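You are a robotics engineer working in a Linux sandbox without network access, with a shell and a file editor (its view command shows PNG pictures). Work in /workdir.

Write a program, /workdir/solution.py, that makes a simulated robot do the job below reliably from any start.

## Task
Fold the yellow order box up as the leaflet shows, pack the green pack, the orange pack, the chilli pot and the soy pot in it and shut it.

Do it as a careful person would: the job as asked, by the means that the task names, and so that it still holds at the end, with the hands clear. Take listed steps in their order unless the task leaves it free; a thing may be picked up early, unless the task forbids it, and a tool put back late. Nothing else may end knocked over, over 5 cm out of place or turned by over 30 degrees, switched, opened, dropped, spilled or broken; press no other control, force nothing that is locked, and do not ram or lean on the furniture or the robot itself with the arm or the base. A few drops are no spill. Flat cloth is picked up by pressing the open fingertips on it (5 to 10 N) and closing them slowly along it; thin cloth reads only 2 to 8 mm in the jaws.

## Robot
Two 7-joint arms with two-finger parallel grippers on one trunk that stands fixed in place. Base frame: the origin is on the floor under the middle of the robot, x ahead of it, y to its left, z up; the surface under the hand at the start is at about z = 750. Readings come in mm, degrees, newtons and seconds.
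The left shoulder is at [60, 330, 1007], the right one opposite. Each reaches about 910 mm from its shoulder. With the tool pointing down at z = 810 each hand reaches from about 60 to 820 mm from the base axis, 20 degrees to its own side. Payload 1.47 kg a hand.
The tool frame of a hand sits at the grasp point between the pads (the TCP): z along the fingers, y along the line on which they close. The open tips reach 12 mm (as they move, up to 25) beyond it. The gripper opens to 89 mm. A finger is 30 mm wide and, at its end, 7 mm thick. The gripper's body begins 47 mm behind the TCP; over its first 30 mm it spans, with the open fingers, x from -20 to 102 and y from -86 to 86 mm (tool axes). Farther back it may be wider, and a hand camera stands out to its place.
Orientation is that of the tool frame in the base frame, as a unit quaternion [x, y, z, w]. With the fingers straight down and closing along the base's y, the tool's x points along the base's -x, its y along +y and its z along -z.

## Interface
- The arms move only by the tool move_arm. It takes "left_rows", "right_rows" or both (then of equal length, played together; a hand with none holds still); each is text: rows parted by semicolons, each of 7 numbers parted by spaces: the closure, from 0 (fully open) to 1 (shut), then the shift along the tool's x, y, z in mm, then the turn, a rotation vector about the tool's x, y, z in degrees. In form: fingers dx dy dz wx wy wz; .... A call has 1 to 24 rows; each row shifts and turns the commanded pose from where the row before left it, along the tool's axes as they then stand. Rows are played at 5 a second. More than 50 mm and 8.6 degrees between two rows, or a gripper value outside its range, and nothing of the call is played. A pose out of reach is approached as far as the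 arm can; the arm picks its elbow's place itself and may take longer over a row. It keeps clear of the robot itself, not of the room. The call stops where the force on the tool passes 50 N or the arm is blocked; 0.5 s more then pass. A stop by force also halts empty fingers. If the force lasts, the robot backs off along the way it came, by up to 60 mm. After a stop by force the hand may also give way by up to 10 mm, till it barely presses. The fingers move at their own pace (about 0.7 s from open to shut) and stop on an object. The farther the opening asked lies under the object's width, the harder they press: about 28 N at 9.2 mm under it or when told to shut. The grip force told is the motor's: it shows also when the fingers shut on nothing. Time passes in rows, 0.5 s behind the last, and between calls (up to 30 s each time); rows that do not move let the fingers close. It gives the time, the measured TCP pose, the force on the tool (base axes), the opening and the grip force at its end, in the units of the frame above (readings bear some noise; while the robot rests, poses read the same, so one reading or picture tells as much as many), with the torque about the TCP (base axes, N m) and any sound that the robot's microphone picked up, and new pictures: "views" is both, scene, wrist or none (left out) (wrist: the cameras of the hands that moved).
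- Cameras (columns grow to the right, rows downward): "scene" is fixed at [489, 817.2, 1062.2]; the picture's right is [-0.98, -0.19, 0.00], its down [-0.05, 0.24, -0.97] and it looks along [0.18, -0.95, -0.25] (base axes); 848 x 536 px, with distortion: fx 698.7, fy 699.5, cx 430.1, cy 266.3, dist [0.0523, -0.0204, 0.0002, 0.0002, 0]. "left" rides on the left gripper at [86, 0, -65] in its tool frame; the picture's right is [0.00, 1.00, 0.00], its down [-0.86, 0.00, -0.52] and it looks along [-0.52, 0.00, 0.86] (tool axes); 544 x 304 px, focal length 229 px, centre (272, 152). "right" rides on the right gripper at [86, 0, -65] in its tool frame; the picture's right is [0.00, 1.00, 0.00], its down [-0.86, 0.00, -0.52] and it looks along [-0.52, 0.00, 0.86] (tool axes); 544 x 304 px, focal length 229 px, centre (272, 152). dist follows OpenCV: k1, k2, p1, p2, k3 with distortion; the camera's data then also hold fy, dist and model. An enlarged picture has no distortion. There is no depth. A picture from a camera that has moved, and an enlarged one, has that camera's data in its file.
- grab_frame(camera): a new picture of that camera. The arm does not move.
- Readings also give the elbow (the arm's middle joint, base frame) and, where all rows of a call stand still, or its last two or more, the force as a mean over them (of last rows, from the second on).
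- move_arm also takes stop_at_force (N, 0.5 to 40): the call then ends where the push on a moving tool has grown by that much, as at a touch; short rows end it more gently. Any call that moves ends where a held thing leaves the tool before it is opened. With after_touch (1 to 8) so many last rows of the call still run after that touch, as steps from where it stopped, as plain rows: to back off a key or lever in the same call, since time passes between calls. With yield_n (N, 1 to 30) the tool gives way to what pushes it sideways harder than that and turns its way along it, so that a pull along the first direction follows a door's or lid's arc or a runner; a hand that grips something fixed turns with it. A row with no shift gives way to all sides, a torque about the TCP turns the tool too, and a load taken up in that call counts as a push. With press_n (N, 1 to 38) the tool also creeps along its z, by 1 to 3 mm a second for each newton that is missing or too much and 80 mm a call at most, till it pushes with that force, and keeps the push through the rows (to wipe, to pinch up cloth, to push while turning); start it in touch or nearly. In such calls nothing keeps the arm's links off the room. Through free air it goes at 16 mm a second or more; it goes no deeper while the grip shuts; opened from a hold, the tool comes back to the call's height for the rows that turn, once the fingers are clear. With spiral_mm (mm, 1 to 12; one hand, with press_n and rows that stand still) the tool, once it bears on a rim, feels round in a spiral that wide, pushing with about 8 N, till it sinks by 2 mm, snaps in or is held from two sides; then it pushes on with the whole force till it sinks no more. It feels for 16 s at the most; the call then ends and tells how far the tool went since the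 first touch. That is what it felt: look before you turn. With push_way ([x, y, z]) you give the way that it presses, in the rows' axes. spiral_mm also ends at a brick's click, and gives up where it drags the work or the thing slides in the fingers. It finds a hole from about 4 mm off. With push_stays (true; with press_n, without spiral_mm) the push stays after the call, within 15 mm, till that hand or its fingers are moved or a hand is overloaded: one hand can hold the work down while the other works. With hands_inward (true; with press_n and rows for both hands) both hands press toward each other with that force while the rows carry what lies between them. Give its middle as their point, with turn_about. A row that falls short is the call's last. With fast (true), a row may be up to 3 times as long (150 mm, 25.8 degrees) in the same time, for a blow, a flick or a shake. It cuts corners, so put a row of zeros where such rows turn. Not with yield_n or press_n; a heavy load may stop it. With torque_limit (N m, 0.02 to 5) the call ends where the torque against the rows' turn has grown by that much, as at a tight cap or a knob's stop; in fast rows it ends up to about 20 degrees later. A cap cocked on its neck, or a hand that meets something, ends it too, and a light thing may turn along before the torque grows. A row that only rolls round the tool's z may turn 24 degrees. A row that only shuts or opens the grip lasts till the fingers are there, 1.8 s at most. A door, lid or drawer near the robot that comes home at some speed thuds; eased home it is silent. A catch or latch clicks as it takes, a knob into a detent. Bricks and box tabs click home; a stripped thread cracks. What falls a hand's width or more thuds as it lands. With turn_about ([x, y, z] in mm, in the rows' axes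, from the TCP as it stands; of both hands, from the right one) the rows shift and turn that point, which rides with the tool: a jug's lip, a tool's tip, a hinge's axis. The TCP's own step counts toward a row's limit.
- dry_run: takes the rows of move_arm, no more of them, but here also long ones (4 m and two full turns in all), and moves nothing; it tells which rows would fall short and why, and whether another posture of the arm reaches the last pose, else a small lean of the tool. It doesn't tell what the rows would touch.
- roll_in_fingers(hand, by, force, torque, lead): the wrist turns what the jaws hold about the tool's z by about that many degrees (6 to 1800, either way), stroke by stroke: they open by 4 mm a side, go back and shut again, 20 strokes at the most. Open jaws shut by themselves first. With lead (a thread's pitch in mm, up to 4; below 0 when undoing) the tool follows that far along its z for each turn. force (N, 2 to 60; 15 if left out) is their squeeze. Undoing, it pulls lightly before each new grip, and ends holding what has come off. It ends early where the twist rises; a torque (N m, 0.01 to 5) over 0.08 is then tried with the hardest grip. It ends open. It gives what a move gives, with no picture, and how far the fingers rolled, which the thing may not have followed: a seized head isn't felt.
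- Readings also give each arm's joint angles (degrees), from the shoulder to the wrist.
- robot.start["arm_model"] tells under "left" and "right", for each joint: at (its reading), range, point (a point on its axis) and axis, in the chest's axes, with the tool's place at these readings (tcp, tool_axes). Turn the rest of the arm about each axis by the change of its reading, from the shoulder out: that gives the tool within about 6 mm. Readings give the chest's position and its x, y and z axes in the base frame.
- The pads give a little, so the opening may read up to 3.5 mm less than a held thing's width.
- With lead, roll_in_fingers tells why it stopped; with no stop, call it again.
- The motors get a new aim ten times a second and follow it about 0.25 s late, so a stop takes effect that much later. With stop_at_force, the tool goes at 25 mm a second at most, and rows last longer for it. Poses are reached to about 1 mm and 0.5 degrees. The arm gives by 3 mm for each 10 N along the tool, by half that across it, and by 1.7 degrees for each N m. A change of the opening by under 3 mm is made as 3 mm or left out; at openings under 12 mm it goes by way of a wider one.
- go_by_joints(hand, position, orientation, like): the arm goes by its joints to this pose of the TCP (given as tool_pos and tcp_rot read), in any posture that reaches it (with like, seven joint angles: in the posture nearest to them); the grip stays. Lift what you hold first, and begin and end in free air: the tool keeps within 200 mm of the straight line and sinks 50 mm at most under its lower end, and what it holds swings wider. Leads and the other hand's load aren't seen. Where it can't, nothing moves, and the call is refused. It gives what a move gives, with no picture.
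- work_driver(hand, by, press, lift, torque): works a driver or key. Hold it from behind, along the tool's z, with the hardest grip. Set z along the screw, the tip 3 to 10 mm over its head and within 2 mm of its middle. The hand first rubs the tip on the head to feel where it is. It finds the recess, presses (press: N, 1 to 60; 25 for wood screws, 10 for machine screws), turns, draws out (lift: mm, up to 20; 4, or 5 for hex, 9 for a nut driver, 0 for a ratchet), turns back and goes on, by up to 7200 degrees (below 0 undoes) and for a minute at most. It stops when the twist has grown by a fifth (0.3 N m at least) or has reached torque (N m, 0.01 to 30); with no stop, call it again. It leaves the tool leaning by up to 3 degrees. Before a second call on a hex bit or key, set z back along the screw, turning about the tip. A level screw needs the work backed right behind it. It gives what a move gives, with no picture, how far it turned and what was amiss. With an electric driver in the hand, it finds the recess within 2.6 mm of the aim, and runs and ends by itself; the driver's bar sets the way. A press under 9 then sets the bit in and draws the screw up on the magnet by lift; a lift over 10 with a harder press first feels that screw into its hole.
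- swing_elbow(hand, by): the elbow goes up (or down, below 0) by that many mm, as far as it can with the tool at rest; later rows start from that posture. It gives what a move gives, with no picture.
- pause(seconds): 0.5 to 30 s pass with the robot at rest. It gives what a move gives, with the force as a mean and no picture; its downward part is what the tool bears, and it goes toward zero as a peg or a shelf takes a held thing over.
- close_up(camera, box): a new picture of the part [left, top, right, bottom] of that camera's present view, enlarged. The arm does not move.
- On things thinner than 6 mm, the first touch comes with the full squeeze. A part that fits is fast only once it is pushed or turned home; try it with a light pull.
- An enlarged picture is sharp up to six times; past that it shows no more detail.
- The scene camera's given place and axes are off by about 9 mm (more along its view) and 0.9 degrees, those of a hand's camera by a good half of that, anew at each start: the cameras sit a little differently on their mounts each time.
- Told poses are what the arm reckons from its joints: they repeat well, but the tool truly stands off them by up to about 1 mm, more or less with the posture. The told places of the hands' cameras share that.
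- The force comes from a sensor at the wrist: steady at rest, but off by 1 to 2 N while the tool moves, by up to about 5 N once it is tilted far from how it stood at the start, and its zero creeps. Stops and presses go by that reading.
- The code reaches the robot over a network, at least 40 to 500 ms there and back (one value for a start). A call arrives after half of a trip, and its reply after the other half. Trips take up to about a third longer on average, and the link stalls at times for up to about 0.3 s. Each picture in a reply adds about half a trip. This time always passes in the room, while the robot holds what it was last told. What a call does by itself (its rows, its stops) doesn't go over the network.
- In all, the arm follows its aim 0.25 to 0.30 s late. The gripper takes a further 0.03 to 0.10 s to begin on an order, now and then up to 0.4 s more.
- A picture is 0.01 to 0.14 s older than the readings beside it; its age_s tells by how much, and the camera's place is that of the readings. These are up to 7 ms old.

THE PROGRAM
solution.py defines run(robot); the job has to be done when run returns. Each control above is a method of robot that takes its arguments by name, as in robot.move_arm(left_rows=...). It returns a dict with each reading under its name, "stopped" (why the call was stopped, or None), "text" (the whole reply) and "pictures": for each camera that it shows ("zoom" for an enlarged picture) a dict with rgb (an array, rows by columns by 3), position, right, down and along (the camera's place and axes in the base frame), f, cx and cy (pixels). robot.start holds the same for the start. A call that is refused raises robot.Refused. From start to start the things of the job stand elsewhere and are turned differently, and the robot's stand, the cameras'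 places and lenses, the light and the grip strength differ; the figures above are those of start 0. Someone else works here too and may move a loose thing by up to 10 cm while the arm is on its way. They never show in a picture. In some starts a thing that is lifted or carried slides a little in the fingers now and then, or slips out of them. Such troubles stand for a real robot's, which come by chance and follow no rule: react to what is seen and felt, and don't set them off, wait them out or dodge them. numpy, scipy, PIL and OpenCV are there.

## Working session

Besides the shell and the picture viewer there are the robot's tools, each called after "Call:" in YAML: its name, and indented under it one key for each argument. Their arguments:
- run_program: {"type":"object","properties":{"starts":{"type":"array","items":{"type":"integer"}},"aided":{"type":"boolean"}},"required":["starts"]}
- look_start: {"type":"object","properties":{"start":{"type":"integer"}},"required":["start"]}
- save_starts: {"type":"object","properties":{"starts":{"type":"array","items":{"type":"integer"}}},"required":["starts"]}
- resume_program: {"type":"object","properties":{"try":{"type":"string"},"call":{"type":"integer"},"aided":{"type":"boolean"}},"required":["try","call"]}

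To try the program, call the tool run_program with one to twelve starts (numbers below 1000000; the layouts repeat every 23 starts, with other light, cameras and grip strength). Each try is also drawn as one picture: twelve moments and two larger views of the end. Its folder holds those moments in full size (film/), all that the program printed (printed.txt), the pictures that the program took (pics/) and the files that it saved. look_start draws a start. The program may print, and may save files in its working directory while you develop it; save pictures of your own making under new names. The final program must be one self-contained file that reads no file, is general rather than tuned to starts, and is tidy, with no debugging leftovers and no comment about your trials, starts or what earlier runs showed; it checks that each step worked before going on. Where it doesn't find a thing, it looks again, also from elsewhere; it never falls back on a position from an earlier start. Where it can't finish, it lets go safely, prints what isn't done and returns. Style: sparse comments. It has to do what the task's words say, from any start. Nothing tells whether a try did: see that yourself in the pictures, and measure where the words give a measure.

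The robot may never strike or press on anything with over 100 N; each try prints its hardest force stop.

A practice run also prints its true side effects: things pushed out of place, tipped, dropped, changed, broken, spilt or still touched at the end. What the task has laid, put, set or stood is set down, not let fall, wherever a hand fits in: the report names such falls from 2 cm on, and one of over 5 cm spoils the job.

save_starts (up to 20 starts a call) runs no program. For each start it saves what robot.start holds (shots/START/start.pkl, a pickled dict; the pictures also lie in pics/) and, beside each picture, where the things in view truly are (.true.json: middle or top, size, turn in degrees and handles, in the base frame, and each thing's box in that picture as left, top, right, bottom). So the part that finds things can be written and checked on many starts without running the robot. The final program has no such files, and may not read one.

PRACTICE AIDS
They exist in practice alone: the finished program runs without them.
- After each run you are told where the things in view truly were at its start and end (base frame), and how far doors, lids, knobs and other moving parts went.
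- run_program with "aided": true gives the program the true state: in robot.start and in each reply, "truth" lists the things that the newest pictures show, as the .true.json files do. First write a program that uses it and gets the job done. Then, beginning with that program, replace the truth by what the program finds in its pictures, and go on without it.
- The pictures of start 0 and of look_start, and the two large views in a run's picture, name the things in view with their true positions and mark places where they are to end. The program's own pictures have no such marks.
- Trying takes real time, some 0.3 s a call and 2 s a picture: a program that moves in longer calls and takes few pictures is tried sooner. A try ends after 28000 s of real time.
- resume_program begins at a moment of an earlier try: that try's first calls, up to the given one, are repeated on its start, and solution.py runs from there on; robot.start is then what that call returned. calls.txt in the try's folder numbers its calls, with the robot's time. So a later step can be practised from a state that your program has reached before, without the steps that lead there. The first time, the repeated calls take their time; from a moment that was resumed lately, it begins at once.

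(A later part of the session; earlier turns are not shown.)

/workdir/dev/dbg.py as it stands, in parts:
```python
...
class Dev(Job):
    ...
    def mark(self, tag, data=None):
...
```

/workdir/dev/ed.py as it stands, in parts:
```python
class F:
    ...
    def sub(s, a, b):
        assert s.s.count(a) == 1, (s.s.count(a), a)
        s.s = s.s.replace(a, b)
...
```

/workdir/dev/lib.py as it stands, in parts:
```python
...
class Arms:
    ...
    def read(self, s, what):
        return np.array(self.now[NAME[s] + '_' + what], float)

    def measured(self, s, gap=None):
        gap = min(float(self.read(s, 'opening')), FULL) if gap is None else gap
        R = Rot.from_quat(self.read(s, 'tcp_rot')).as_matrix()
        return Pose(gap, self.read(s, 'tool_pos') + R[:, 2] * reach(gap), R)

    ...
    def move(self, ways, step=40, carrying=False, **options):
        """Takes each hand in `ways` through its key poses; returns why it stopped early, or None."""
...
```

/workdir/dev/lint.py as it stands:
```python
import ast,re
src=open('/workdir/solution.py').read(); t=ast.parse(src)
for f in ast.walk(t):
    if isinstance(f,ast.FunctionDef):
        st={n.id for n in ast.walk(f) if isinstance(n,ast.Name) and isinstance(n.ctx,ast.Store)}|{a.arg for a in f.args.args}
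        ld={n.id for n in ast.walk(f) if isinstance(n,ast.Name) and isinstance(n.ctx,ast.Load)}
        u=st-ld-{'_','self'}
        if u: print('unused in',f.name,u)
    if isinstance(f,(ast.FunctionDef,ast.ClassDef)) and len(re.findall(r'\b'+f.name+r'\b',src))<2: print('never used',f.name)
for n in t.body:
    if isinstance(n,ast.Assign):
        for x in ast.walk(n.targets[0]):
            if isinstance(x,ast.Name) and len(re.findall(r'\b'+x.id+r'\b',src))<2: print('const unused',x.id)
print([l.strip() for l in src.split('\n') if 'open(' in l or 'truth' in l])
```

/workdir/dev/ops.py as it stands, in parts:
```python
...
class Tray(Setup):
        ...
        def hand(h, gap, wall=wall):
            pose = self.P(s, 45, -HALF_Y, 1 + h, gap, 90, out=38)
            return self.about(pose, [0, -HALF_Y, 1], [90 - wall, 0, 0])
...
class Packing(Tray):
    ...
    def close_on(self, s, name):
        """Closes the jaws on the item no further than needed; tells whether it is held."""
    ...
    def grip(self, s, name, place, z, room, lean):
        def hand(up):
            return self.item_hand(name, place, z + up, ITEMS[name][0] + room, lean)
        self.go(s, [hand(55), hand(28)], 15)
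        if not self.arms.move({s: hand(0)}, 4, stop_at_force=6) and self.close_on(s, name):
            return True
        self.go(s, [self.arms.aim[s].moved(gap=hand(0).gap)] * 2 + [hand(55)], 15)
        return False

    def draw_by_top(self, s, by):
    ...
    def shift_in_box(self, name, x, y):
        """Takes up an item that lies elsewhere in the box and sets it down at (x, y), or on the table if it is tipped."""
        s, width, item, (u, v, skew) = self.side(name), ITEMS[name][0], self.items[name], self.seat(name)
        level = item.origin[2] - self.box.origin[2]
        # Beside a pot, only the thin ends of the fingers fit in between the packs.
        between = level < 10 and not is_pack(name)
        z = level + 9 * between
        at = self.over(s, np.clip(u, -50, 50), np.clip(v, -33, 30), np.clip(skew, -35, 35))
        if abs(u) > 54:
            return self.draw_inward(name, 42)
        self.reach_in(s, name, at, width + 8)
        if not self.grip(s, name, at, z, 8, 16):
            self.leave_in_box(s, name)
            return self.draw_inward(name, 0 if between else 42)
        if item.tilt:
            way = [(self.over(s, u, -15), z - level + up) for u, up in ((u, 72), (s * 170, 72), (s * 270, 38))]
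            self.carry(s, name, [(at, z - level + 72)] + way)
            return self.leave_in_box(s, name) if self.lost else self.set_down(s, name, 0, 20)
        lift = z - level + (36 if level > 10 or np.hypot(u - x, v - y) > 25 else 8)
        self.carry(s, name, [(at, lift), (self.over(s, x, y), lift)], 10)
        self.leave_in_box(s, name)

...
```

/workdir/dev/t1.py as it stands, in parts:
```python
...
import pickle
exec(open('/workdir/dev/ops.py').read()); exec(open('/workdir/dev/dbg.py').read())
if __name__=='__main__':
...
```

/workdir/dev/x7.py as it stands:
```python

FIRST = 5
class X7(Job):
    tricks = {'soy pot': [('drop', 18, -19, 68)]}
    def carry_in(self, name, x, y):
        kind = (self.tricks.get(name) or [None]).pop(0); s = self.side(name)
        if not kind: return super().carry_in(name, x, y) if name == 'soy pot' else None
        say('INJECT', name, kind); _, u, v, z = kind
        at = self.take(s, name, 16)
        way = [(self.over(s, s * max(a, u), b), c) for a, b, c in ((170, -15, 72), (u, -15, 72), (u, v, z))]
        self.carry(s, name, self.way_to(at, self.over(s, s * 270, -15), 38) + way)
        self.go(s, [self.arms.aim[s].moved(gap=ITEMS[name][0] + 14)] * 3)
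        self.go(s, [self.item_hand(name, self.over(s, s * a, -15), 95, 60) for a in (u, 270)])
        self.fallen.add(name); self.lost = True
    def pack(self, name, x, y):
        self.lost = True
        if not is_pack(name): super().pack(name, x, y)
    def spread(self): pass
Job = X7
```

```bash
cd /workdir && grep -n "" runs/067_start191/calls.txt | sed -n 1,5p | cut -c1-250; awk '$1+0>=684 && $1+0<=699' runs/067_start191/calls.txt | cut -c1-250; head -c 1500 runs/067_start191/states.txt; cat dev/dbg.py
```

```text
1:1 5.8 s move_arm
2:2 10.1 s move_arm
3:3 15.7 s move_arm
4:4 20.4 s move_arm
5:5 21.8 s go_by_joints
684 2015.5 s move_arm
685 2018.0 s move_arm
686 2019.5 s move_arm
687 2021.9 s move_arm
688 2023.9 s move_arm
689 2025.6 s move_arm
690 2026.5 s move_arm
691 2029.1 s move_arm
692 2034.1 s move_arm
693 2036.6 s move_arm
694 2038.7 s move_arm
695 2042.0 s move_arm
696 2043.9 s move_arm
697 2044.1 s grab_frame
698 2046.2 s move_arm
699 2049.5 s move_arm
646 gASVzQUAAAAAAAB9lCiMAW6UTYYCjANhaW2UfZQoSv////9HQFYzMzMzMzOMFm51bXB5Ll9jb3JlLm11bHRpYXJyYXmUjAxfcmVjb25zdHJ1Y3SUk5SMBW51bXB5lIwHbmRhcnJheZSTlEsAhZRDAWKUh5RSlChLAUsDhZRoB4wFZHR5cGWUk5SMAmY4lImIh5RSlChLA4wBPJROTk5K/////0r/////SwB0lGKJQxi3TaxfGaV5QOGyU0NBt2hAdFDV5SXqjkCUdJRiaAZoCUsAhZRoC4eUUpQoSwFLA0sDhpRoE4lDSI578eYwEO6/GHcgGVHt1b9jyEWmvY9aPx6dUVRA7dW/jnvx5jAQ7j/w6TYfwfpiP/DpNh/B+mK/Y8hFpr2PWj8Ek5id9//vv5R0lGKHlEsBR0BWMzMzMzMzaAZoCUsAhZRoC4eUUpQoSwFLA4WUaBOJQxjGe4byGZ55QNq4IxmUvE7Ae445TIz4jkCUdJRiaAZoCUsAhZRoC4eUUpQoSwFLA0sDhpRoE4lDSPYokpimCu6/Ger+wJsL1j82Db3+/IRav+tFr/2KC9Y/9iiSmKYK7j/9Tvw3QP1iP/1O/DdA/WI/Ng29/vyEWj/oLVie9//vv5R0lGKHlHWMA2JveJQoaASMBnNjYWxhcpSTlGgTQwjtif7Y5gd+QJSGlFKUaC5oE0MIwkfDeUMSUUCUhpRSlGguaBNDCAAAAAAAcIdAlIaUUpRoLmgTQwgBQmXBqopVwJSGlFKUSwB0lIwDYW5nlH2UKIwETHRvcJRLWIwEUnRvcJRLVowDTGJllEtajAZMb3V0ZXKUS1qMBkxpbm5lcpRLW4wGUm91dGVylEtajANMZmWUS1qMA1JmZZRLWowGUmlubmVylEtdjANSYmWUS1qMBGJhY2uUS1mMBWZyb250lEtadYwFaXRlbXOUfZQojApncmVlbiBwYWNrlChoLmgTQwgYUp1aVR5+QJSGlFKUaC5oE0MIANITrzQIXECUhpRSlGguaBNDCAAAAAAAgIdAlIaUUpRLXUsAdJSMC29yYW5nZSBwYWNrlChoLmgTQwjp4pH3cmx+QJSGlFKUaC5oE0MIXISIjDThOUCUhpRSlGguaBNDCAAAAAAAgIdAlIaUUpRLXUsAdJSMCmNoaWxsaSBwb3SUKGguaBNDCGJXf5IVvH5AlIaUUpRoLmgTQwj4KbE+WClVQJSGlFKUaC5oE0MIAAAAAACAh0CUhpRSlEsASwB0lIwHc295IHBvdJQoaC5oE0MIAAAAAAAIf0CUhpRSlGguaBNDCAAAAAAAAHLAlIaUUpRoLmgTQwgAAAAAAHCHQJSGlFKUSwBLAHSUdYwGZmFsbGVulI+UKGhikIwHc3F1ZWV6ZZRLI4wGbW91bnRzl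H2UKEr/////aAZoCUsAhZRoC4eUUpQoSwFLBoWUaBCMAmY4lImIh5RSlChLA2gUTk5OSv////9K/////0sAdJRi

def short(k): return k.replace('yellow order box ', '').replace('left ', 'L').replace('right ', 'R').replace(' wall', '').replace(' flap', '').replace('lid wing', 'wing').replace('front ear', 'fe').replace('back ear', 'be').replace('wall ', '')
def sh(k): return k if isinstance(k, str) else NAME[k[1]][0].upper() + {'front ear': 'fe', 'back ear': 'be'}.get(k[0], k[0])
import sys, pickle, base64, traceback
LOG = None
def say(*a): print(*a, file=LOG, flush=True)
class Count:
    def __init__(s, r, n): s.r, s.n, s.start, s.T, s.elbow = r, n, r.start, {}, []
    def __getattr__(s, k):
        f = getattr(s.r, k)
        if k == 'Refused': return f
        def g(**a):
            r = f(**a); s.n += 1
            s.T.update({t['name']: t for t in r.get('truth') or []})
            if 'left_elbow' in r: s.elbow.append([*r['left_elbow'], *r['right_elbow']])
            if r.get('heard'): say('SOUND', s.n, r['heard'])
            if r.get('stopped') and ('as much as' not in r['stopped'] or a.get('stop_at_force', 0) > 10): say('STOP', s.n, r['stopped'][:70])
            for l in r.get('text', '').split('\n'):
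                if any(w in l for w in ('short', 'reach', 'limit ')): say('NOTE', s.n, l[:200])
            return r
        return g
STATE = None
FIRST = 0
class Dev(Job):
    ang = {}
    def __init__(self, robot):
        st = pickle.loads(base64.b64decode(STATE)) if STATE else None
        self.aided = 'truth' in robot.start
        super().__init__(Count(robot, st['n'] if st else 0))
        if st:
            self.arms.aim = {h: Pose(*v) for h, v in st['aim'].items()}; self.box = Place(*st['box']); Dev.ang = st['ang']
            self.items = {k: Place(*v) for k, v in st['items'].items()}; self.mounts, self.angles = st['mounts'], st['angles']
            self.fallen, self.squeeze = st.get('fallen', set()), st.get('squeeze', 0)
            if st['goal']: self.goal = Place(*st['goal']); self.edge = Place(*self.goal.world([0, -85, 0]), self.goal.yaw)
    def look(self, hands=NAME):
        V = super().look(hands); R = self.robot
        pics = {NAME[v.s]: {**v.picture, 'rgb': cv2.imencode('.jpg', v.picture['rgb'], [1, 97])[1]} for v in V}
        pickle.dump(dict(pics=pics, T=R.T, box=(*self.box.origin, self.box.yaw), now={k: v for k, v in self.arms.now.items() if k[:4] in ('left', 'righ')}, angles=self.angles, mounts=self.mounts), open('shot%03d.pkl' % R.n, 'wb'))
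        return V
    def mark(self, tag, data=None):
        R = self.robot
        if self.aided and data is None: R.grab_frame(camera='scene')
        T = R.T; t = T.get('yellow order box')
        if tag == 'spot':
            n, sc, p = data; t = T.get(n)
            e = (p.origin[:2] - t['centre'][:2]).round() if t else ''
            return say(R.n, 'spot', n, '%.2f' % sc, 'at', p.origin[:2].round(), 'e', e, round(wrap(p.yaw - t['yaw'])) if t and 'pack' in n else '', 'tilt %d/%d z %d/%d yaw %d' % (p.tilt, t.get('tilt', 0), p.origin[2], t['centre'][2], p.yaw) if t else '', 'F' * (n in self.fallen))
        A = {short(k): round(v['now']) for k, v in T.items() if 'now' in v}
        box = self.box
        if tag == 'SURVEY':
            box, ang = data.model()
            tag += ' q %.2f at %s %.0f ' % (data.quality, box.origin[:2].round(), box.yaw) + ' '.join('%s %d/%s' % (sh(k), ang[k], A.get(sh(k), '?')) for k in data.creases)
        ch = {k: v for k, v in A.items() if abs(v - self.ang.get(k, 0)) > 1}; Dev.ang = {**self.ang, **ch}
        s = f"{tag}: {' '.join('%s=%d' % i for i in ch.items())} | " + (f"box {np.round(box.local(t['centre']) - [0, 0, 1]).astype(int)} {wrap(t['yaw'] - box.yaw):.0f}" + (f" tilt {t['tilt']:.0f}" if t['tilt'] > .5 else '') if t else '')
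        for h in NAME:
            F = self.box.R.T @ self.arms.read(h, 'force')
            if np.linalg.norm(F) > 1.5: s += f" {NAME[h][0]}F{np.round(F).astype(int)}"
        pl = lambda p: (*p.origin, p.yaw, p.tilt)
        st = dict(n=R.n, aim={h: (p.gap, p.tip, p.R) for h, p in self.arms.aim.items()}, box=pl(box), ang=Dev.ang, items={k: pl(p) for k, p in self.items.items()},
                  fallen=self.fallen, squeeze=self.squeeze, mounts=self.mounts, angles=data.model()[1] if data else self.angles, goal=pl(self.goal) if self.goal else None)
        open('states.txt', 'a').write(f"{R.n} {base64.b64encode(pickle.dumps(st)).decode()}\n")
        E = np.array(R.elbow or [[0] * 6]); R.elbow = R.elbow[-1:]
        say(R.n, s, '| J', *['%d,%d,%d,%d' % tuple(self.arms.read(h, 'joint angles')[[2, 4, 5, 6]]) for h in NAME], 'Ry %d z %d %d' % (E[:, 4].min(), E[:, 2].min(), E[:, 5].min()), 't', round(self.arms.now['clock']))
    def steps(self):
        def logged(name, f):
            def g():
                say('##', name)
                try: f()
                except Exception as e:
                    say('FAILED', repr(e), '' if isinstance(e, Failed) else traceback.format_exc()); self.mark('end'); raise
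            return name, g
        return [logged(*s) for s in super().steps()[FIRST:]] + [('', lambda: self.mark('DONE'))]
Job = Dev
plain_run = run
def run(robot):
    global LOG
    LOG = open('log.txt', 'w')
    plain_run(robot)
```

```bash
cd /workdir
cat dev/ed.py; python3 - <<'E'
import sys; sys.path.insert(0,'dev')
s=open('dev/ops.py').read()
old="""        if not self.arms.move({s: hand(0)}, 4, stop_at_force=6) and self.close_on(s, name):
            return True
"""
new="""        self.arms.move({s: hand(0)}, 4, stop_at_force=6)
        self.mark('descended %.1f' % (self.arms.measured(s).tip[2] - hand(0).tip[2]))
        if self.arms.aim[s].tip[2] < hand(4).tip[2] and self.close_on(s, name):
            return True
"""
assert old in s
open('dev/ops.py','w').write(s.replace(old,new))
E
cat mkfinal; ./from 067_start191 677; ./mkdev dev/state.py dev/x7.py; cut -d' ' -f1 runs/067_start191/states.txt | tr '\n' ' '; sed -n 1,156p dev/job.py
```

```text
class F:
    def __init__(s, name): s.p='/workdir/dev/'+name; s.s=open(s.p).read()
    def __enter__(s): return s
    def __exit__(s, e, *a):
        if not e: open(s.p,'w').write(s.s)
    def sub(s, a, b):
        assert s.s.count(a) == 1, (s.s.count(a), a)
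        s.s = s.s.replace(a, b)
    def between(s, a, b, new):
        assert s.s.count(a) == 1, (s.s.count(a), a)
        i = s.s.index(a); j = s.s.index(b, i) if b else len(s.s)
        s.s = s.s[:i] + new + s.s[j:]
#!/bin/bash
cd /workdir; cat dev/lib.py dev/see.py dev/ops.py dev/job.py | grep -v 'self\.mark(' > solution.py; python3 -c "import ast;ast.parse(open('solution.py').read())"; wc -l solution.py
runs/067_start191 2007
646 665 677 698 706 722 736 755 767 787 803 823 837 856 870 891 903 923 937 942 

class Job(Closing):
    def get_bearings(self):
        start = self.robot.start
        views = [View(s, start['pictures'][NAME[s]], self.arms.aim, self.mounts[s]) for s in NAME]
        self.box = find_blank(views, TABLE_Z)
        self.park()
        self.box = find_blank(self.look(), TABLE_Z)
        for _ in range(3):
            felt = self.box
            self.feel_table()
            if self.calibrate() and np.linalg.norm(self.box.origin - felt.origin) < 45:
                self.search([name for name in ITEMS if not self.spot(name, self.views[2:4])])
                return
        raise Failed('the flat blank was not recognised')

    def set_up(self):
        self.edge = self.feel_edge()
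        self.mark('edge %s %.1f' % (self.edge.origin.round(1), self.edge.yaw))
        self.goal = self.choose_place(self.edge)
        self.park()
        for _ in range(3):
            if not self.clear_way(self.goal):
                break
            self.search(list(ITEMS))
        self.survey()
        self.align(self.goal)

    def raise_walls(self):
        ears = pairs('back ear')
        for _ in range(3):
            self.attempt(self.start_back_crease)
            self.survey({'back': 22}, ['back'])
            if self.angles['back'] > 13:
                break
            self.align(self.goal)
        else:
            raise Failed("the back wall's crease did not take")
        for _ in range(3):
            self.attempt(self.raise_front)
            self.survey({'front': 65}, ['front', 'back'], [LEFT])
            if self.angles['front'] > 48:
                break
        else:
            raise Failed('the front wall does not stay up')
        self.let_go(RIGHT)
        for _ in range(3):
            self.attempt(self.raise_back)
            self.survey({'back': 95, **dict.fromkeys(ears, -25)}, ['front', 'back'] + ears)
            if self.angles['back'] > 68:
                break
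        else:
            raise Failed('the back wall does not stay up')
        for _ in range(3):
            if self.box.origin[0] < WORK_X - 15:
                self.attempt(self.slide_back, WORK_X - self.box.origin[0])
                self.survey({}, ['front', 'back'] + ears)

    def turn_ears_in(self):
        ears = pairs('front ear', 'back ear')
        for extra in (0, 4, 8):
            for s in NAME:
                self.attempt(self.fold_ears, s, extra)
            self.survey({'front': 55, 'back': 85, **dict.fromkeys(ears, 80)}, ['front', 'back'] + ears)
            self.angles.update({ear: flap_angle(self.views, self.box, self.angles, ear) for ear in ears if self.angles[ear] > 40})
            self.mark('ears %s' % [round(self.angles[ear]) for ear in ears])
            if min(self.angles[ear] for ear in ears) >= EAR_IN:
                return
        if min(self.angles[ear] for ear in ears) < EAR_IN - 12:
            raise Failed('an ear does not stay in')

    def finish_tray(self):
        for s, step in ((RIGHT, self.roll_right_wall), (LEFT, self.roll_left_wall)):
            for _ in range(3):
                if self.attempt(step):
                    break
                self.survey({}, ['front', 'back'] * (s == RIGHT))
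            else:
                raise Failed('the %s wall could not be rolled in' % NAME[s])
        self.survey({}, pairs('outer'))
        if min(self.angles[wall] for wall in pairs('outer')) < 78:
            raise Failed('a side wall does not stay up')
        self.angles.update(dict.fromkeys(pairs('outer'), 90))

    def fill(self):
        s = self.side('green pack')
        self.pack('green pack', 42 * s, 4)
        self.pack('orange pack', -42 * s, 4)
        self.spread()
        self.pack('chilli pot', 0, 28)
        self.pack('soy pot', 0, -19)
        for _ in range(6):
            if not self.all_packed():
                self.look_into_box(overhead=True)
                if not self.all_packed():
                    raise Failed('not all four things are seen standing in the box')
            packs = [name for name in filter(is_pack, ITEMS) if self.outlying(name)]
            if not packs:
                return
            for name in packs:
                self.attempt(self.draw_inward, name, 47)
            self.look_into_box()
        raise Failed("the packs leave no room for the lid's wings")

    def fold_lid_flaps(self):
        for _ in range(3):
            if self.attempt(self.fold_left_wing):
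                break
            self.survey({}, ['lid'])
        else:
            raise Failed('the left wing could not be folded')
        if not any(self.attempt(self.fold_tuck, hands=[RIGHT]) for _ in range(3)):
            raise Failed('the tuck flap could not be folded')
        if not any(self.attempt(self.fold_wing, RIGHT, hands=[RIGHT]) for _ in range(3)):
            raise Failed('the right wing could not be folded')
        for s in (RIGHT, LEFT):
            self.let_wing_go(s)
        self.survey({}, ['lid', 'tuck'])
        if self.angles['tuck'] < 45:
            raise Failed('the tuck flap does not stay folded')

    def shut(self):
        for force in (6, 10, 14):
            self.attempt(self.lower_lid)
            self.attempt(self.press_lid, force)
            self.survey({'lid': 90, 'tuck': 90}, ['lid'])
            if self.angles['lid'] > 82:
                return
        raise Failed('the lid does not stay shut')

    def steps(self):
        return [('finding the blank and the things to pack', self.get_bearings),
                ("laying the blank at the table's edge", self.set_up),
                ('raising the front and back walls', self.raise_walls),
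                ('turning the ears in', self.turn_ears_in),
                ('rolling the side walls in', self.finish_tray),
                ('packing', self.fill),
                ("folding the lid's flaps", self.fold_lid_flaps),
                ('shutting the lid', self.shut)]


def run(robot):
    job = Job(robot)
    steps = job.steps()
    try:
        while steps:
            steps[0][1]()
            steps.pop(0)
        print('The box is folded, packed and shut.')
    except Exception as trouble:
        print('Stopped: %s. Not done: %s.' % (trouble, '; '.join(name for name, _ in steps)))
        try:
            job.retreat()
        except (Failed, robot.Refused) as trouble:
            print('The hands could not draw back:', trouble)
```

Call:
resume_program:
  try: "067_start191"
  call: 677
  aided: true

```text
start 191: the program ran to its end; ended at 2689 s after 230 calls; force stops 0; side effects: or chilli was dropped, not set down; chilli pot was let fall 6 cm into its place; picture: runs/068_start191/film.png
truly, at the start (base frame, mm): yellow order box middle [404.0, 35.0, 751.0], turned -91.0 degrees; green pack middle [376.0, 365.0, 764.0], turned -74.0 degrees; yellow order box inside top [408.0, 35.0, 752.0], turned -91.0 degrees; orange pack middle [400.0, -249.0, 764.0], turned -84.0 degrees; chilli pot middle [490.0, 389.0, 764.0], turned -97.0 degrees; soy pot middle [499.0, -221.0, 764.0], turned -116.0 degrees; yellow order box right wall top middle [401.0, -123.0, 751.0], turned to 0.0 degrees (shut 90.0, open 0.0); yellow order box right inner wall middle [401.0, -153.0, 751.0], turned to 0.0 degrees (shut 90.0, open 0.0); yellow order box right outer wall middle [402.0, -92.0, 751.0], turned to -0.0 degrees (shut 90.0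, open 0.0); yellow order box right back ear middle [487.0, -88.0, 751.0], turned to 0.0 degrees (shut 90.0, open 0.0); yellow order box right front ear middle [316.0, -86.0, 751.0], turned to -0.0 degrees (shut 90.0, open 0.0); yellow order box right lid wing middle [577.0, -80.0, 751.0], turned to 0.0 degrees (shut 90.0, open 0.0); yellow order box back wall middle [491.0, 33.0, 751.0], turned to -0.0 degrees (shut 90.0, open 0.0); yellow order box front wall middle [317.0, 36.0, 751.0], turned to 0.0 degrees (shut 90.0, open 0.0); yellow order box lid middle [577.0, 32.0, 751.0], turned to -0.0 degrees (shut 90.0, open 0.0); yellow order box left inner wall middle [407.0, 223.0, 751.0], turned to 0.0 degrees (shut 90.0, open 0.0)
truly, at the end (base frame, mm): yellow order box right wall top middle [485.0, -28.0, 808.0], turned to 86.5 degrees (shut 90.0, open 0.0); yellow order box left wall top middle [482.0, 164.0, 808.0], turned to 88.2 degrees (shut 90.0, open 0.0); yellow order box right outer wall middle [485.0, -31.0, 780.0], turned to 89.5 degrees (shut 90.0, open 0.0); yellow order box right lid wing middle [484.0, -20.0, 785.0], turned to 96.3 degrees (shut 90.0, open 0.0); yellow order box left outer wall middle [481.0, 166.0, 780.0], turned to 89.5 degrees (shut 90.0, open 0.0); yellow order box right inner wall middle [485.0, -26.0, 780.0], turned to 92.8 degrees (shut 90.0, open 0.0); yellow order box left lid wing middle [480.0, 153.0, 785.0], turned to 103.2 degrees (shut 90.0, open 0.0); yellow order box left inner wall middle [482.0, 161.0, 780.0], turned to 91.1 degrees (shut 90.0, open 0.0); yellow order box lid middle [483.0, 68.0, 806.0], turned to 90.8 degrees (shut 90.0, open 0.0); yellow order box back wall middle [541.0, 69.0, 780.0], turned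 to 91.2 degrees (shut 90.0, open 0.0); yellow order box front wall middle [424.0, 67.0, 779.0], turned to 89.2 degrees (shut 90.0, open 0.0); box leaflet middle [858.0, 101.0, 883.0], turned -105.0 degrees
truly, parts that move: yellow order box right wall top turns from 90 (shut) to 0 (open) degrees: 0 at the start, 0 to 86.5 on the way, 86.5 at the end; yellow order box right inner wall turns from 90 (shut) to 0 (open) degrees: 0 at the start, 0 to 92.8 on the way, 92.8 at the end; yellow order box right outer wall turns from 90 (shut) to 0 (open) degrees: -0 at the start, -0 to 89.5 on the way, 89.5 at the end; yellow order box right back ear turns from 90 (shut) to 0 (open) degrees: 0 at the start, 0 to 89.5 on the way, 89.5 at the end; yellow order box right front ear turns from 90 (shut) to 0 (open) degrees: -0 at the start, -0 to 89.5 on the way, 89.5 at the end; yellow order box right lid wing turns from 90 (shut) to 0 (open) degrees: 0 at the start, 0 to 172 on the way, 96.3 at the end; yellow order box back wall turns from 90 (shut) to 0 (open) degrees: -0 at the start, -0 to 91.3 on the way, 91.2 at the end; yellow order box front wall turns from 90 (shut) to 0 (open) degrees: 0 at the start, 0 to 90 on the way, 89.2 at the end
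The box is folded, packed and shut.
```

```bash
cd /workdir && grep -v 'left the tool' runs/068_start191/log.txt | sed 's/ | J.*//' | cut -c1-125 | head -60
```

```text
## packing
NOTE 679 left hand out of reach, approached as far as the arm can: row 9 (row 9: joint 2, 7 at its end (1 is at the shoulder)
694 SURVEY q 0.92 at [480.  68.] -86 :  | box [-1  0  0] 0
698 spot chilli pot 0.83 at [493.  69.] e [-0.  0.]  tilt 0/0 z 752/766 yaw 0 F
704 descended 3.8:  | box [-1  0  0] 0
707 gripped 38.5 8.4:  | box [-1  0  0] 0
709 carried True:  | box [-1  0  0] 0
723 SURVEY q 0.94 at [480.  68.] -86 :  | box [-1  0  0] 0
727 spot chilli pot 0.80 at [508.  70.] e [ 1. -0.]  tilt 0/0 z 752/766 yaw 0 F
INJECT soy pot ('drop', 18, -19, 68)
730 spot soy pot 0.69 at [ 496. -287.] e [-2.  0.]  tilt 0/0 z 750/764 yaw 0 
733 descended 0.1:  | box [-1  0  0] 0
736 gripped 38.5 7.7:  | box [-1  0  0] 0
739 carried True:  | box [-1  0  0] 0
753 SURVEY q 0.93 at [480.  68.] -86 :  | box [-1  0  0] 0
757 spot soy pot 0.82 at [464.  52.] e [-0. -0.]  tilt 0/0 z 752/766 yaw 0 F
763 descended 14.7:  | box [-1  0  0] 0
774 drawn:  | box [-1  0  0] 0
788 SURVEY q 0.94 at [480.  68.] -86 :  | box [-1  0  0] 0
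792 spot soy pot 0.82 at [463.  67.] e [-0. -0.]  tilt 0/0 z 752/766 yaw 0 F
798 descended 3.9:  | box [-1  0  0] 0
801 gripped 38.9 10.1:  | box [-1  0  0] 0
803 carried True:  | box [-1  0  0] 0
817 SURVEY q 0.94 at [480.  68.] -86 :  | box [-1  0  0] 0
823 spot soy pot 0.81 at [460.  67.] e [0. 0.]  tilt 0/0 z 752/766 yaw 0 F
823 spot green pack 0.77 at [484. 129.] e [ 1. -0.] 1 tilt 0/0 z 752/766 yaw 95 
823 spot orange pack 0.84 at [488.   9.] e [ 1. -0.] 0 tilt 0/0 z 752/766 yaw 93 
823 spot chilli pot 0.81 at [508.  70.] e [ 1. -0.]  tilt 0/0 z 752/766 yaw 0 F
823 spot soy pot 0.81 at [460.  67.] e [0. 0.]  tilt 0/0 z 752/766 yaw 0 F
823 spot green pack 0.77 at [484. 129.] e [ 1. -0.] 1 tilt 0/0 z 752/766 yaw 95 
823 spot orange pack 0.84 at [488.   9.] e [ 1. -0.] 0 tilt 0/0 z 752/766 yaw 93 
830 drawn:  | box [-1  0  0] 0
839 drawn:  | box [-1  0  0] 0
853 SURVEY q 0.94 at [480.  68.] -86 :  | box [-1  0  0] 0
857 spot green pack 0.81 at [484. 116.] e [ 1. -0.] 0 tilt 0/0 z 752/766 yaw 93 
857 spot orange pack 0.84 at [488.  21.] e [ 2. -1.] 1 tilt 0/0 z 752/766 yaw 95 
857 spot chilli pot 0.80 at [508.  70.] e [ 1. -0.]  tilt 0/0 z 752/766 yaw 0 F
857 spot soy pot 0.81 at [460.  67.] e [0. 0.]  tilt 0/0 z 752/766 yaw 0 F
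857 spot green pack 0.81 at [484. 116.] e [ 1. -0.] 0 tilt 0/0 z 752/766 yaw 93 
857 spot orange pack 0.84 at [488.  21.] e [ 2. -1.] 1 tilt 0/0 z 752/766 yaw 95 
## folding the lid's flaps
866 wing pinched 6.8 27.9: Lwing=172 | box [0 2 0] 0 lF[-3 -2  1] rF[0 2 3]
876 wing pinched 7.2 27.7: Rwing=172 tuck=71 | box [0 1 0] 0 lF[-1  0  1] rF[-1  0  2]
888 SURVEY q 0.82 at [486.  69.] -88 lid 7/9 tuck 71/71: Lwing=104 Rwing=96 lid=9 | box [ 1 -1  0] -0
## shutting the lid
893 tuck in: tuck=114 lid=57 back=91 | box [1 1 0] -0 rF[ 1 -2  2]
895 lid 72: lid=68 | box [1 2 0] -0 rF[ 0 -1  3]
897 lid 89: tuck=92 lid=87 | box [ 1 -3  0] -1
901 lid pressed: tuck=89 lid=91 | box [ 1 -3  0] -1 rF[ 1 -1  4]
906 SURVEY q 0.89 at [484.  68.] -89 lid 86/91:  | box [ 0 -1  0] -0
907 DONE:  | box [ 0 -1  0] -0
```

```bash
cd /workdir && python3 - <<'E'
import sys; sys.path.insert(0,'dev')
from ed import F
with F('ops.py') as f:
    f.sub("if self.arms.aim[s].tip[2] < hand(4).tip[2] and self.close_on(s, name):", "if np.linalg.norm(self.arms.aim[s].tip - hand(0).tip) < 4 and self.close_on(s, name):")
    f.sub("z = level + 9 * between", "z = level + 11.5 * between")
E
./mkfinal && python3 dev/lint.py; cp solution.py final_069.py; mkdir -p bak13 && cp dev/{lib,see,ops,job,dbg}.py bak13/; grep -n "mark\|say(\|pickle\|open(" solution.py | head; diff final_064.py solution.py
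```

```text
1552 solution.py
never used run
[]
599c599
< EAR_IN = 73
---
> EAR_IN = 77
602,603c602,604
< SURVEYS = [(75, 200, 20), (50, 190, 90), (85, 240, -30)]
< SEARCHES = [(-135, 220, -40), (-60, 200, 80), (-110, 230, 110), (-160, 130, -70), (75, 200, 20)]
---
> BESIDE, OVERHEAD = (75, 200, 20), (-160, 130, -70)
> SURVEYS = [BESIDE, (50, 190, 90), (85, 240, -30)]
> SEARCHES = [(-135, 220, -40), (-60, 200, 80), (-110, 230, 110), OVERHEAD, BESIDE]
732c733
<         for stance in ((-160, 130, -70), SEARCHES[0], SURVEYS[0]):
---
>         for stance in (OVERHEAD, SEARCHES[0], BESIDE):
741c742
<     def survey(self, expected=(), free=(), hands=NAME):
---
>     def survey(self, expected=(), free=(), hands=NAME, stances=SURVEYS):
745c746
<         for stance in SURVEYS:
---
>         for stance in stances:
964,967c965,968
<     def fold_ears(self, s, to, needed):
<         """Folds those ears on side s that rest short of the angle needed."""
<         ears = [(e, wall, self.angles.get((name, s), 0)) for e, wall, name in ((1, 85, 'back ear'), (-1, 55, 'front ear'))]
<         if min(angle for *_, angle in ears) >= needed:
---
>     def fold_ears(self, s, extra):
>         """Folds those ears on side s that rest so far out that the rising side wall would jam under them."""
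>         ears = [(1, 85, 165, self.angles.get(('back ear', s), 0)), (-1, 55, 156, self.angles.get(('front ear', s), 0))]
>         if min(angle for *_, angle in ears) >= EAR_IN:
970,972c971,973
<         for e, wall, angle in ears:
<             if angle < needed:
<                 self.fold_ear(s, e, wall, to, angle - 15 if angle > 40 else min(angle - 5, -25 * (e > 0)))
---
>         for e, wall, to, angle in ears:
>             if angle < EAR_IN:
>                 self.fold_ear(s, e, wall, to + extra, angle - 15 if angle > 40 else min(angle - 5, -25 * (e > 0)))
1090c1091,1092
<         if not self.arms.move({s: hand(0)}, 4, stop_at_force=6) and self.close_on(s, name):
---
>         self.arms.move({s: hand(0)}, 4, stop_at_force=6)
>         if np.linalg.norm(self.arms.aim[s].tip - hand(0).tip) < 4 and self.close_on(s, name):
1242c1244,1245
<         z = level + 9 * (level < 10 and not is_pack(name))
---
>         between = level < 10 and not is_pack(name)
>         z = level + 11.5 * between
1248c1251,1252
<             return self.leave_in_box(s, name)
---
>             self.leave_in_box(s, name)
>             return self.draw_inward(name, 0 if between else 42)
1262a1267,1271
>     def look_into_box(self, overhead=False):
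>         """Surveys only from where the lid does not hide what is in the box."""
>         self.survey(stances=[OVERHEAD, BESIDE] if overhead else [BESIDE, OVERHEAD])
>         self.park()
> 
1277a1287,1289
>     def all_packed(self):
>         return all(self.seen_in_box(name) and self.stands(name) for name in ITEMS)
> 
1281,1282c1293,1294
<             self.attempt(self.shift_in_box if boxed else self.carry_in, name, x, y)
<             self.survey()
---
>             done = self.attempt(self.shift_in_box if boxed else self.carry_in, name, x, y)
>             self.look_into_box(overhead=not done)
1446,1448c1458,1459
<         ears, needed = pairs('front ear', 'back ear'), EAR_IN
<         for to in (156, 162, 168):
<             before = self.box
---
>         ears = pairs('front ear', 'back ear')
>         for extra in (0, 4, 8):
1450c1461
<                 self.attempt(self.fold_ears, s, to, needed)
---
>                 self.attempt(self.fold_ears, s, extra)
1453,1455c1464
<             # If the box slid away under the pushes, an ear that only just passes is folded again too.
<             needed = EAR_IN + 5 * (abs(before.local(self.box.origin)[0]) > 6)
<             if min(self.angles[ear] for ear in ears) >= needed:
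---
>             if min(self.angles[ear] for ear in ears) >= EAR_IN:
1481,1482c1490,1493
<             if not all(self.seen_in_box(name) and self.stands(name) for name in ITEMS):
<                 raise Failed('not all four things are seen standing in the box')
---
>             if not self.all_packed():
>                 self.look_into_box(overhead=True)
>                 if not self.all_packed():
>                     raise Failed('not all four things are seen standing in the box')
1488c1499
<             self.survey()
---
>             self.look_into_box()
```

Call:
run_program:
  starts: [203,204,205,206,207,208,209,210,211,212,213,214]

```text
start 203: the program ran to its end; ended at 1071 s after 408 calls; force stops 0; side effects: none; picture: runs/069_start203/film.png
truly, at the start (base frame, mm): yellow order box middle [620.0, -182.0, 751.0], turned -89.0 degrees; green pack middle [575.0, 209.0, 764.0], turned -76.0 degrees; yellow order box inside top [624.0, -182.0, 752.0], turned -89.0 degrees; orange pack middle [612.0, -455.0, 764.0], turned -99.0 degrees; chilli pot middle [718.0, 188.0, 764.0], turned -61.0 degrees; soy pot middle [729.0, -454.0, 764.0], turned -87.0 degrees; yellow order box left front ear middle [532.0, -62.0, 751.0], turned to -0.0 degrees (shut 90.0, open 0.0); yellow order box left inner wall middle [615.0, 6.0, 751.0], turned to 0.0 degrees (shut 90.0, open 0.0); yellow order box left wall top middle [616.0, -24.0, 751.0], turned to 0.0 degrees (shut 90.0, open 0.0); yellow order box left outer wall middle [617.0, -55.0, 751.0], turned to -0.0 degrees (shut 90.0, open 0.0); yellow order box right front ear middle [537.0, -306.0, 751.0], turned to -0.0 degrees (shut 90.0, open 0.0); yellow order box front wall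 middle [533.0, -184.0, 751.0], turned to 0.0 degrees (shut 90.0, open 0.0); yellow order box left back ear middle [702.0, -58.0, 751.0], turned to 0.0 degrees (shut 90.0, open 0.0); yellow order box right outer wall middle [623.0, -309.0, 751.0], turned to -0.0 degrees (shut 90.0, open 0.0); yellow order box right wall top middle [624.0, -340.0, 751.0], turned to 0.0 degrees (shut 90.0, open 0.0); yellow order box right inner wall middle [624.0, -370.0, 751.0], turned to 0.0 degrees (shut 90.0, open 0.0)
truly, at the end (base frame, mm): yellow order box right wall top middle [538.0, -118.0, 808.0], turned to 91.2 degrees (shut 90.0, open 0.0); yellow order box left wall top middle [536.0, 75.0, 808.0], turned to 94.1 degrees (shut 90.0, open 0.0); yellow order box right outer wall middle [538.0, -120.0, 780.0], turned to 89.5 degrees (shut 90.0, open 0.0); yellow order box right lid wing middle [537.0, -110.0, 785.0], turned to 94.5 degrees (shut 90.0, open 0.0); yellow order box left outer wall middle [535.0, 77.0, 780.0], turned to 89.6 degrees (shut 90.0, open 0.0); yellow order box left lid wing middle [534.0, 64.0, 785.0], turned to 103.2 degrees (shut 90.0, open 0.0); yellow order box right inner wall middle [538.0, -115.0, 780.0], turned to 88.1 degrees (shut 90.0, open 0.0); yellow order box left inner wall middle [536.0, 72.0, 780.0], turned to 85.8 degrees (shut 90.0, open 0.0); yellow order box left front ear middle [503.0, 74.0, 778.0], turned to 89.5 degrees (shut 90.0, open 0.0); yellow order box lid middle [537.0, -21.0, 806.0], turned to 90.9 degrees (shut 90.0, open 0.0); yellow order box back wall middle [595.0, -21.0, 780.0], turned to 91.1 degrees (shut 90.0, open 0.0); yellow order box front wall middle [478.0, -22.0, 779.0], turned to 89.3 degrees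 (shut 90.0, open 0.0); yellow order box tuck flap middle [480.0, -22.0, 778.0], turned to 88.6 degrees (shut 90.0, open 0.0)
truly, parts that move: yellow order box left front ear turns from 90 (shut) to 0 (open) degrees: -0 at the start, -0.1 to 159.3 on the way, 89.5 at the end; yellow order box left inner wall turns from 90 (shut) to 0 (open) degrees: 0 at the start, 0 to 104.3 on the way, 85.8 at the end; yellow order box left wall top turns from 90 (shut) to 0 (open) degrees: 0 at the start, 0 to 103.2 on the way, 94.1 at the end; yellow order box left outer wall turns from 90 (shut) to 0 (open) degrees: -0 at the start, -0 to 90.4 on the way, 89.6 at the end; yellow order box right front ear turns from 90 (shut) to 0 (open) degrees: -0 at the start, -0.1 to 160.6 on the way, 89.5 at the end; yellow order box front wall turns from 90 (shut) to 0 (open) degrees: 0 at the start, 0 to 136 on the way, 89.3 at the end; yellow order box left back ear turns from 90 (shut) to 0 (open) degrees: 0 at the start, -58.6 to 153.9 on the way, 89.5 at the end; yellow order box right outer wall turns from 90 (shut) to 0 (open) degrees: -0 at the start, -0 to 90.4 on the way, 89.5 at the end
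The box is folded, packed and shut.

start 204: the program ran to its end; ended at 1117 s after 412 calls; force stops 0; side effects: none; picture: runs/069_start204/film.png
truly, at the start (base frame, mm): yellow order box middle [457.0, -72.0, 751.0], turned -111.0 degrees; green pack middle [479.0, 317.0, 764.0], turned -115.0 degrees; yellow order box inside top [461.0, -73.0, 752.0], turned -111.0 degrees; orange pack middle [502.0, -327.0, 764.0], turned -71.0 degrees; chilli pot middle [630.0, 297.0, 764.0], turned -119.0 degrees; soy pot middle [641.0, -343.0, 764.0], turned -115.0 degrees; yellow order box left front ear middle [420.0, 73.0, 751.0], turned to -0.0 degrees (shut 90.0, open 0.0); yellow order box left inner wall middle [524.0, 104.0, 751.0], turned to 0.0 degrees (shut 90.0, open 0.0); yellow order box left wall top middle [513.0, 76.0, 751.0], turned to 0.0 degrees (shut 90.0, open 0.0); yellow order box right inner wall middle [390.0, -247.0, 751.0], turned to 0.0 degrees (shut 90.0, open 0.0); yellow order box right wall top middle [401.0, -219.0, 751.0], turned to 0.0 degrees (shut 90.0, open 0.0); yellow order box left outer wall middle [502.0, 47.0, 751.0], turned to -0.0 degrees (shut 90.0, open 0.0); yellow order box right outer wall middle [412.0, -190.0, 751.0], turned to -0.0 degrees (shut 90.0, open 0.0); yellow order box right back ear middle [493.0, -216.0, 751.0], turned to 0.0 degrees (shut 90.0, open 0.0); yellow order box right front ear middle [334.0, -155.0, 751.0], turned to -0.0 degrees (shut 90.0, open 0.0); yellow order box left back ear middle [580.0, 12.0, 751.0], turned to 0.0 degrees (shut 90.0, open 0.0)
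truly, at the end (base frame, mm): yellow order box right wall top middle [480.0, -110.0, 808.0], turned to 87.4 degrees (shut 90.0, open 0.0); yellow order box left wall top middle [487.0, 82.0, 808.0], turned to 89.7 degrees (shut 90.0, open 0.0); yellow order box right outer wall middle [480.0, -112.0, 780.0], turned to 89.5 degrees (shut 90.0, open 0.0); yellow order box left outer wall middle [487.0, 85.0, 780.0], turned to 89.5 degrees (shut 90.0, open 0.0); yellow order box right lid wing middle [479.0, -102.0, 785.0], turned to 95.4 degrees (shut 90.0, open 0.0); yellow order box left lid wing middle [485.0, 71.0, 785.0], turned to 103.2 degrees (shut 90.0, open 0.0); yellow order box right inner wall middle [480.0, -107.0, 780.0], turned to 91.9 degrees (shut 90.0, open 0.0); yellow order box left inner wall middle [487.0, 80.0, 780.0], turned to 89.6 degrees (shut 90.0, open 0.0); yellow order box lid middle [484.0, -14.0, 806.0], turned to 90.9 degrees (shut 90.0, open 0.0); yellow order box back wall middle [542.0, -16.0, 780.0], turned to 91.1 degrees (shut 90.0, open 0.0); yellow order box front wall middle [425.0, -12.0, 779.0], turned to 89.3 degrees (shut 90.0, open 0.0)
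truly, parts that move: yellow order box left front ear turns from 90 (shut) to 0 (open) degrees: -0 at the start, -0 to 159.7 on the way, 89.5 at the end; yellow order box left inner wall turns from 90 (shut) to 0 (open) degrees: 0 at the start, 0 to 90.8 on the way, 89.6 at the end; yellow order box left wall top turns from 90 (shut) to 0 (open) degrees: 0 at the start, 0 to 103.3 on the way, 89.7 at the end; yellow order box right inner wall turns from 90 (shut) to 0 (open) degrees: 0 at the start, -0.4 to 108.2 on the way, 91.9 at the end; yellow order box right wall top turns from 90 (shut) to 0 (open) degrees: 0 at the start, -0.4 to 88.7 on the way, 87.4 at the end; yellow order box left outer wall turns from 90 (shut) to 0 (open) degrees: -0 at the start, -0 to 90.4 on the way, 89.5 at the end; yellow order box right outer wall turns from 90 (shut) to 0 (open) degrees: -0 at the start, -0 to 90.4 on the way, 89.5 at the end; yellow order box right back ear turns from 90 (shut) to 0 (open) degrees: 0 at the start, -50.3 to 152.6 on the way, 89.5 at the end
The box is folded, packed and shut.

start 205: the program ran to its end; ended at 1218 s after 447 calls; force stops 0; side effects: none; picture: runs/069_start205/film.png
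truly, at the start (base frame, mm): yellow order box middle [439.0, 115.0, 751.0], turned -92.0 degrees; green pack middle [419.0, 393.0, 764.0], turned -101.0 degrees; yellow order box inside top [443.0, 115.0, 752.0], turned -92.0 degrees; orange pack middle [437.0, -202.0, 764.0], turned -70.0 degrees; chilli pot middle [557.0, 396.0, 764.0], turned -79.0 degrees; soy pot middle [549.0, -250.0, 764.0], turned -69.0 degrees; yellow order box left inner wall middle [445.0, 303.0, 751.0], turned to 0.0 degrees (shut 90.0, open 0.0); yellow order box left wall top middle [444.0, 273.0, 751.0], turned to 0.0 degrees (shut 90.0, open 0.0); yellow order box left outer wall middle [443.0, 242.0, 751.0], turned to -0.0 degrees (shut 90.0, open 0.0); yellow order box left back ear middle [528.0, 234.0, 751.0], turned to 0.0 degrees (shut 90.0, open 0.0); yellow order box left front ear middle [357.0, 240.0, 751.0], turned to -0.0 degrees (shut 90.0, open 0.0); yellow order box left lid wing middle [617.0, 221.0, 751.0], turned to 0.0 degrees (shut 90.0, open 0.0); yellow order box right inner wall middle [432.0, -73.0, 751.0], turned to 0.0 degrees (shut 90.0, open 0.0); yellow order box right wall top middle [433.0, -43.0, 751.0], turned to 0.0 degrees (shut 90.0, open 0.0); yellow order box right front ear middle [349.0, -4.0, 751.0], turned to -0.0 degrees (shut 90.0, open 0.0); yellow order box right outer wall middle [434.0, -12.0, 751.0], turned to -0.0 degrees (shut 90.0, open 0.0)
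truly, at the end (base frame, mm): yellow order box right wall top middle [490.0, -34.0, 808.0], turned to 93.2 degrees (shut 90.0, open 0.0); yellow order box left wall top middle [481.0, 158.0, 808.0], turned to 93.0 degrees (shut 90.0, open 0.0); yellow order box right outer wall middle [490.0, -37.0, 780.0], turned to 89.6 degrees (shut 90.0, open 0.0); yellow order box right lid wing middle [489.0, -26.0, 785.0], turned to 95.2 degrees (shut 90.0, open 0.0); yellow order box left outer wall middle [481.0, 160.0, 780.0], turned to 89.5 degrees (shut 90.0, open 0.0); yellow order box left lid wing middle [480.0, 147.0, 785.0], turned to 103.2 degrees (shut 90.0, open 0.0); yellow order box right inner wall middle [490.0, -32.0, 780.0], turned to 86.9 degrees (shut 90.0, open 0.0); yellow order box left inner wall middle [481.0, 155.0, 780.0], turned to 86.4 degrees (shut 90.0, open 0.0); yellow order box lid middle [486.0, 62.0, 806.0], turned to 91.0 degrees (shut 90.0, open 0.0); yellow order box back wall middle [543.0, 65.0, 780.0], turned to 91.0 degrees (shut 90.0, open 0.0); yellow order box front wall middle [427.0, 59.0, 779.0], turned to 89.3 degrees (shut 90.0, open 0.0); box leaflet middle [871.0, 87.0, 883.0], turned -83.0 degrees
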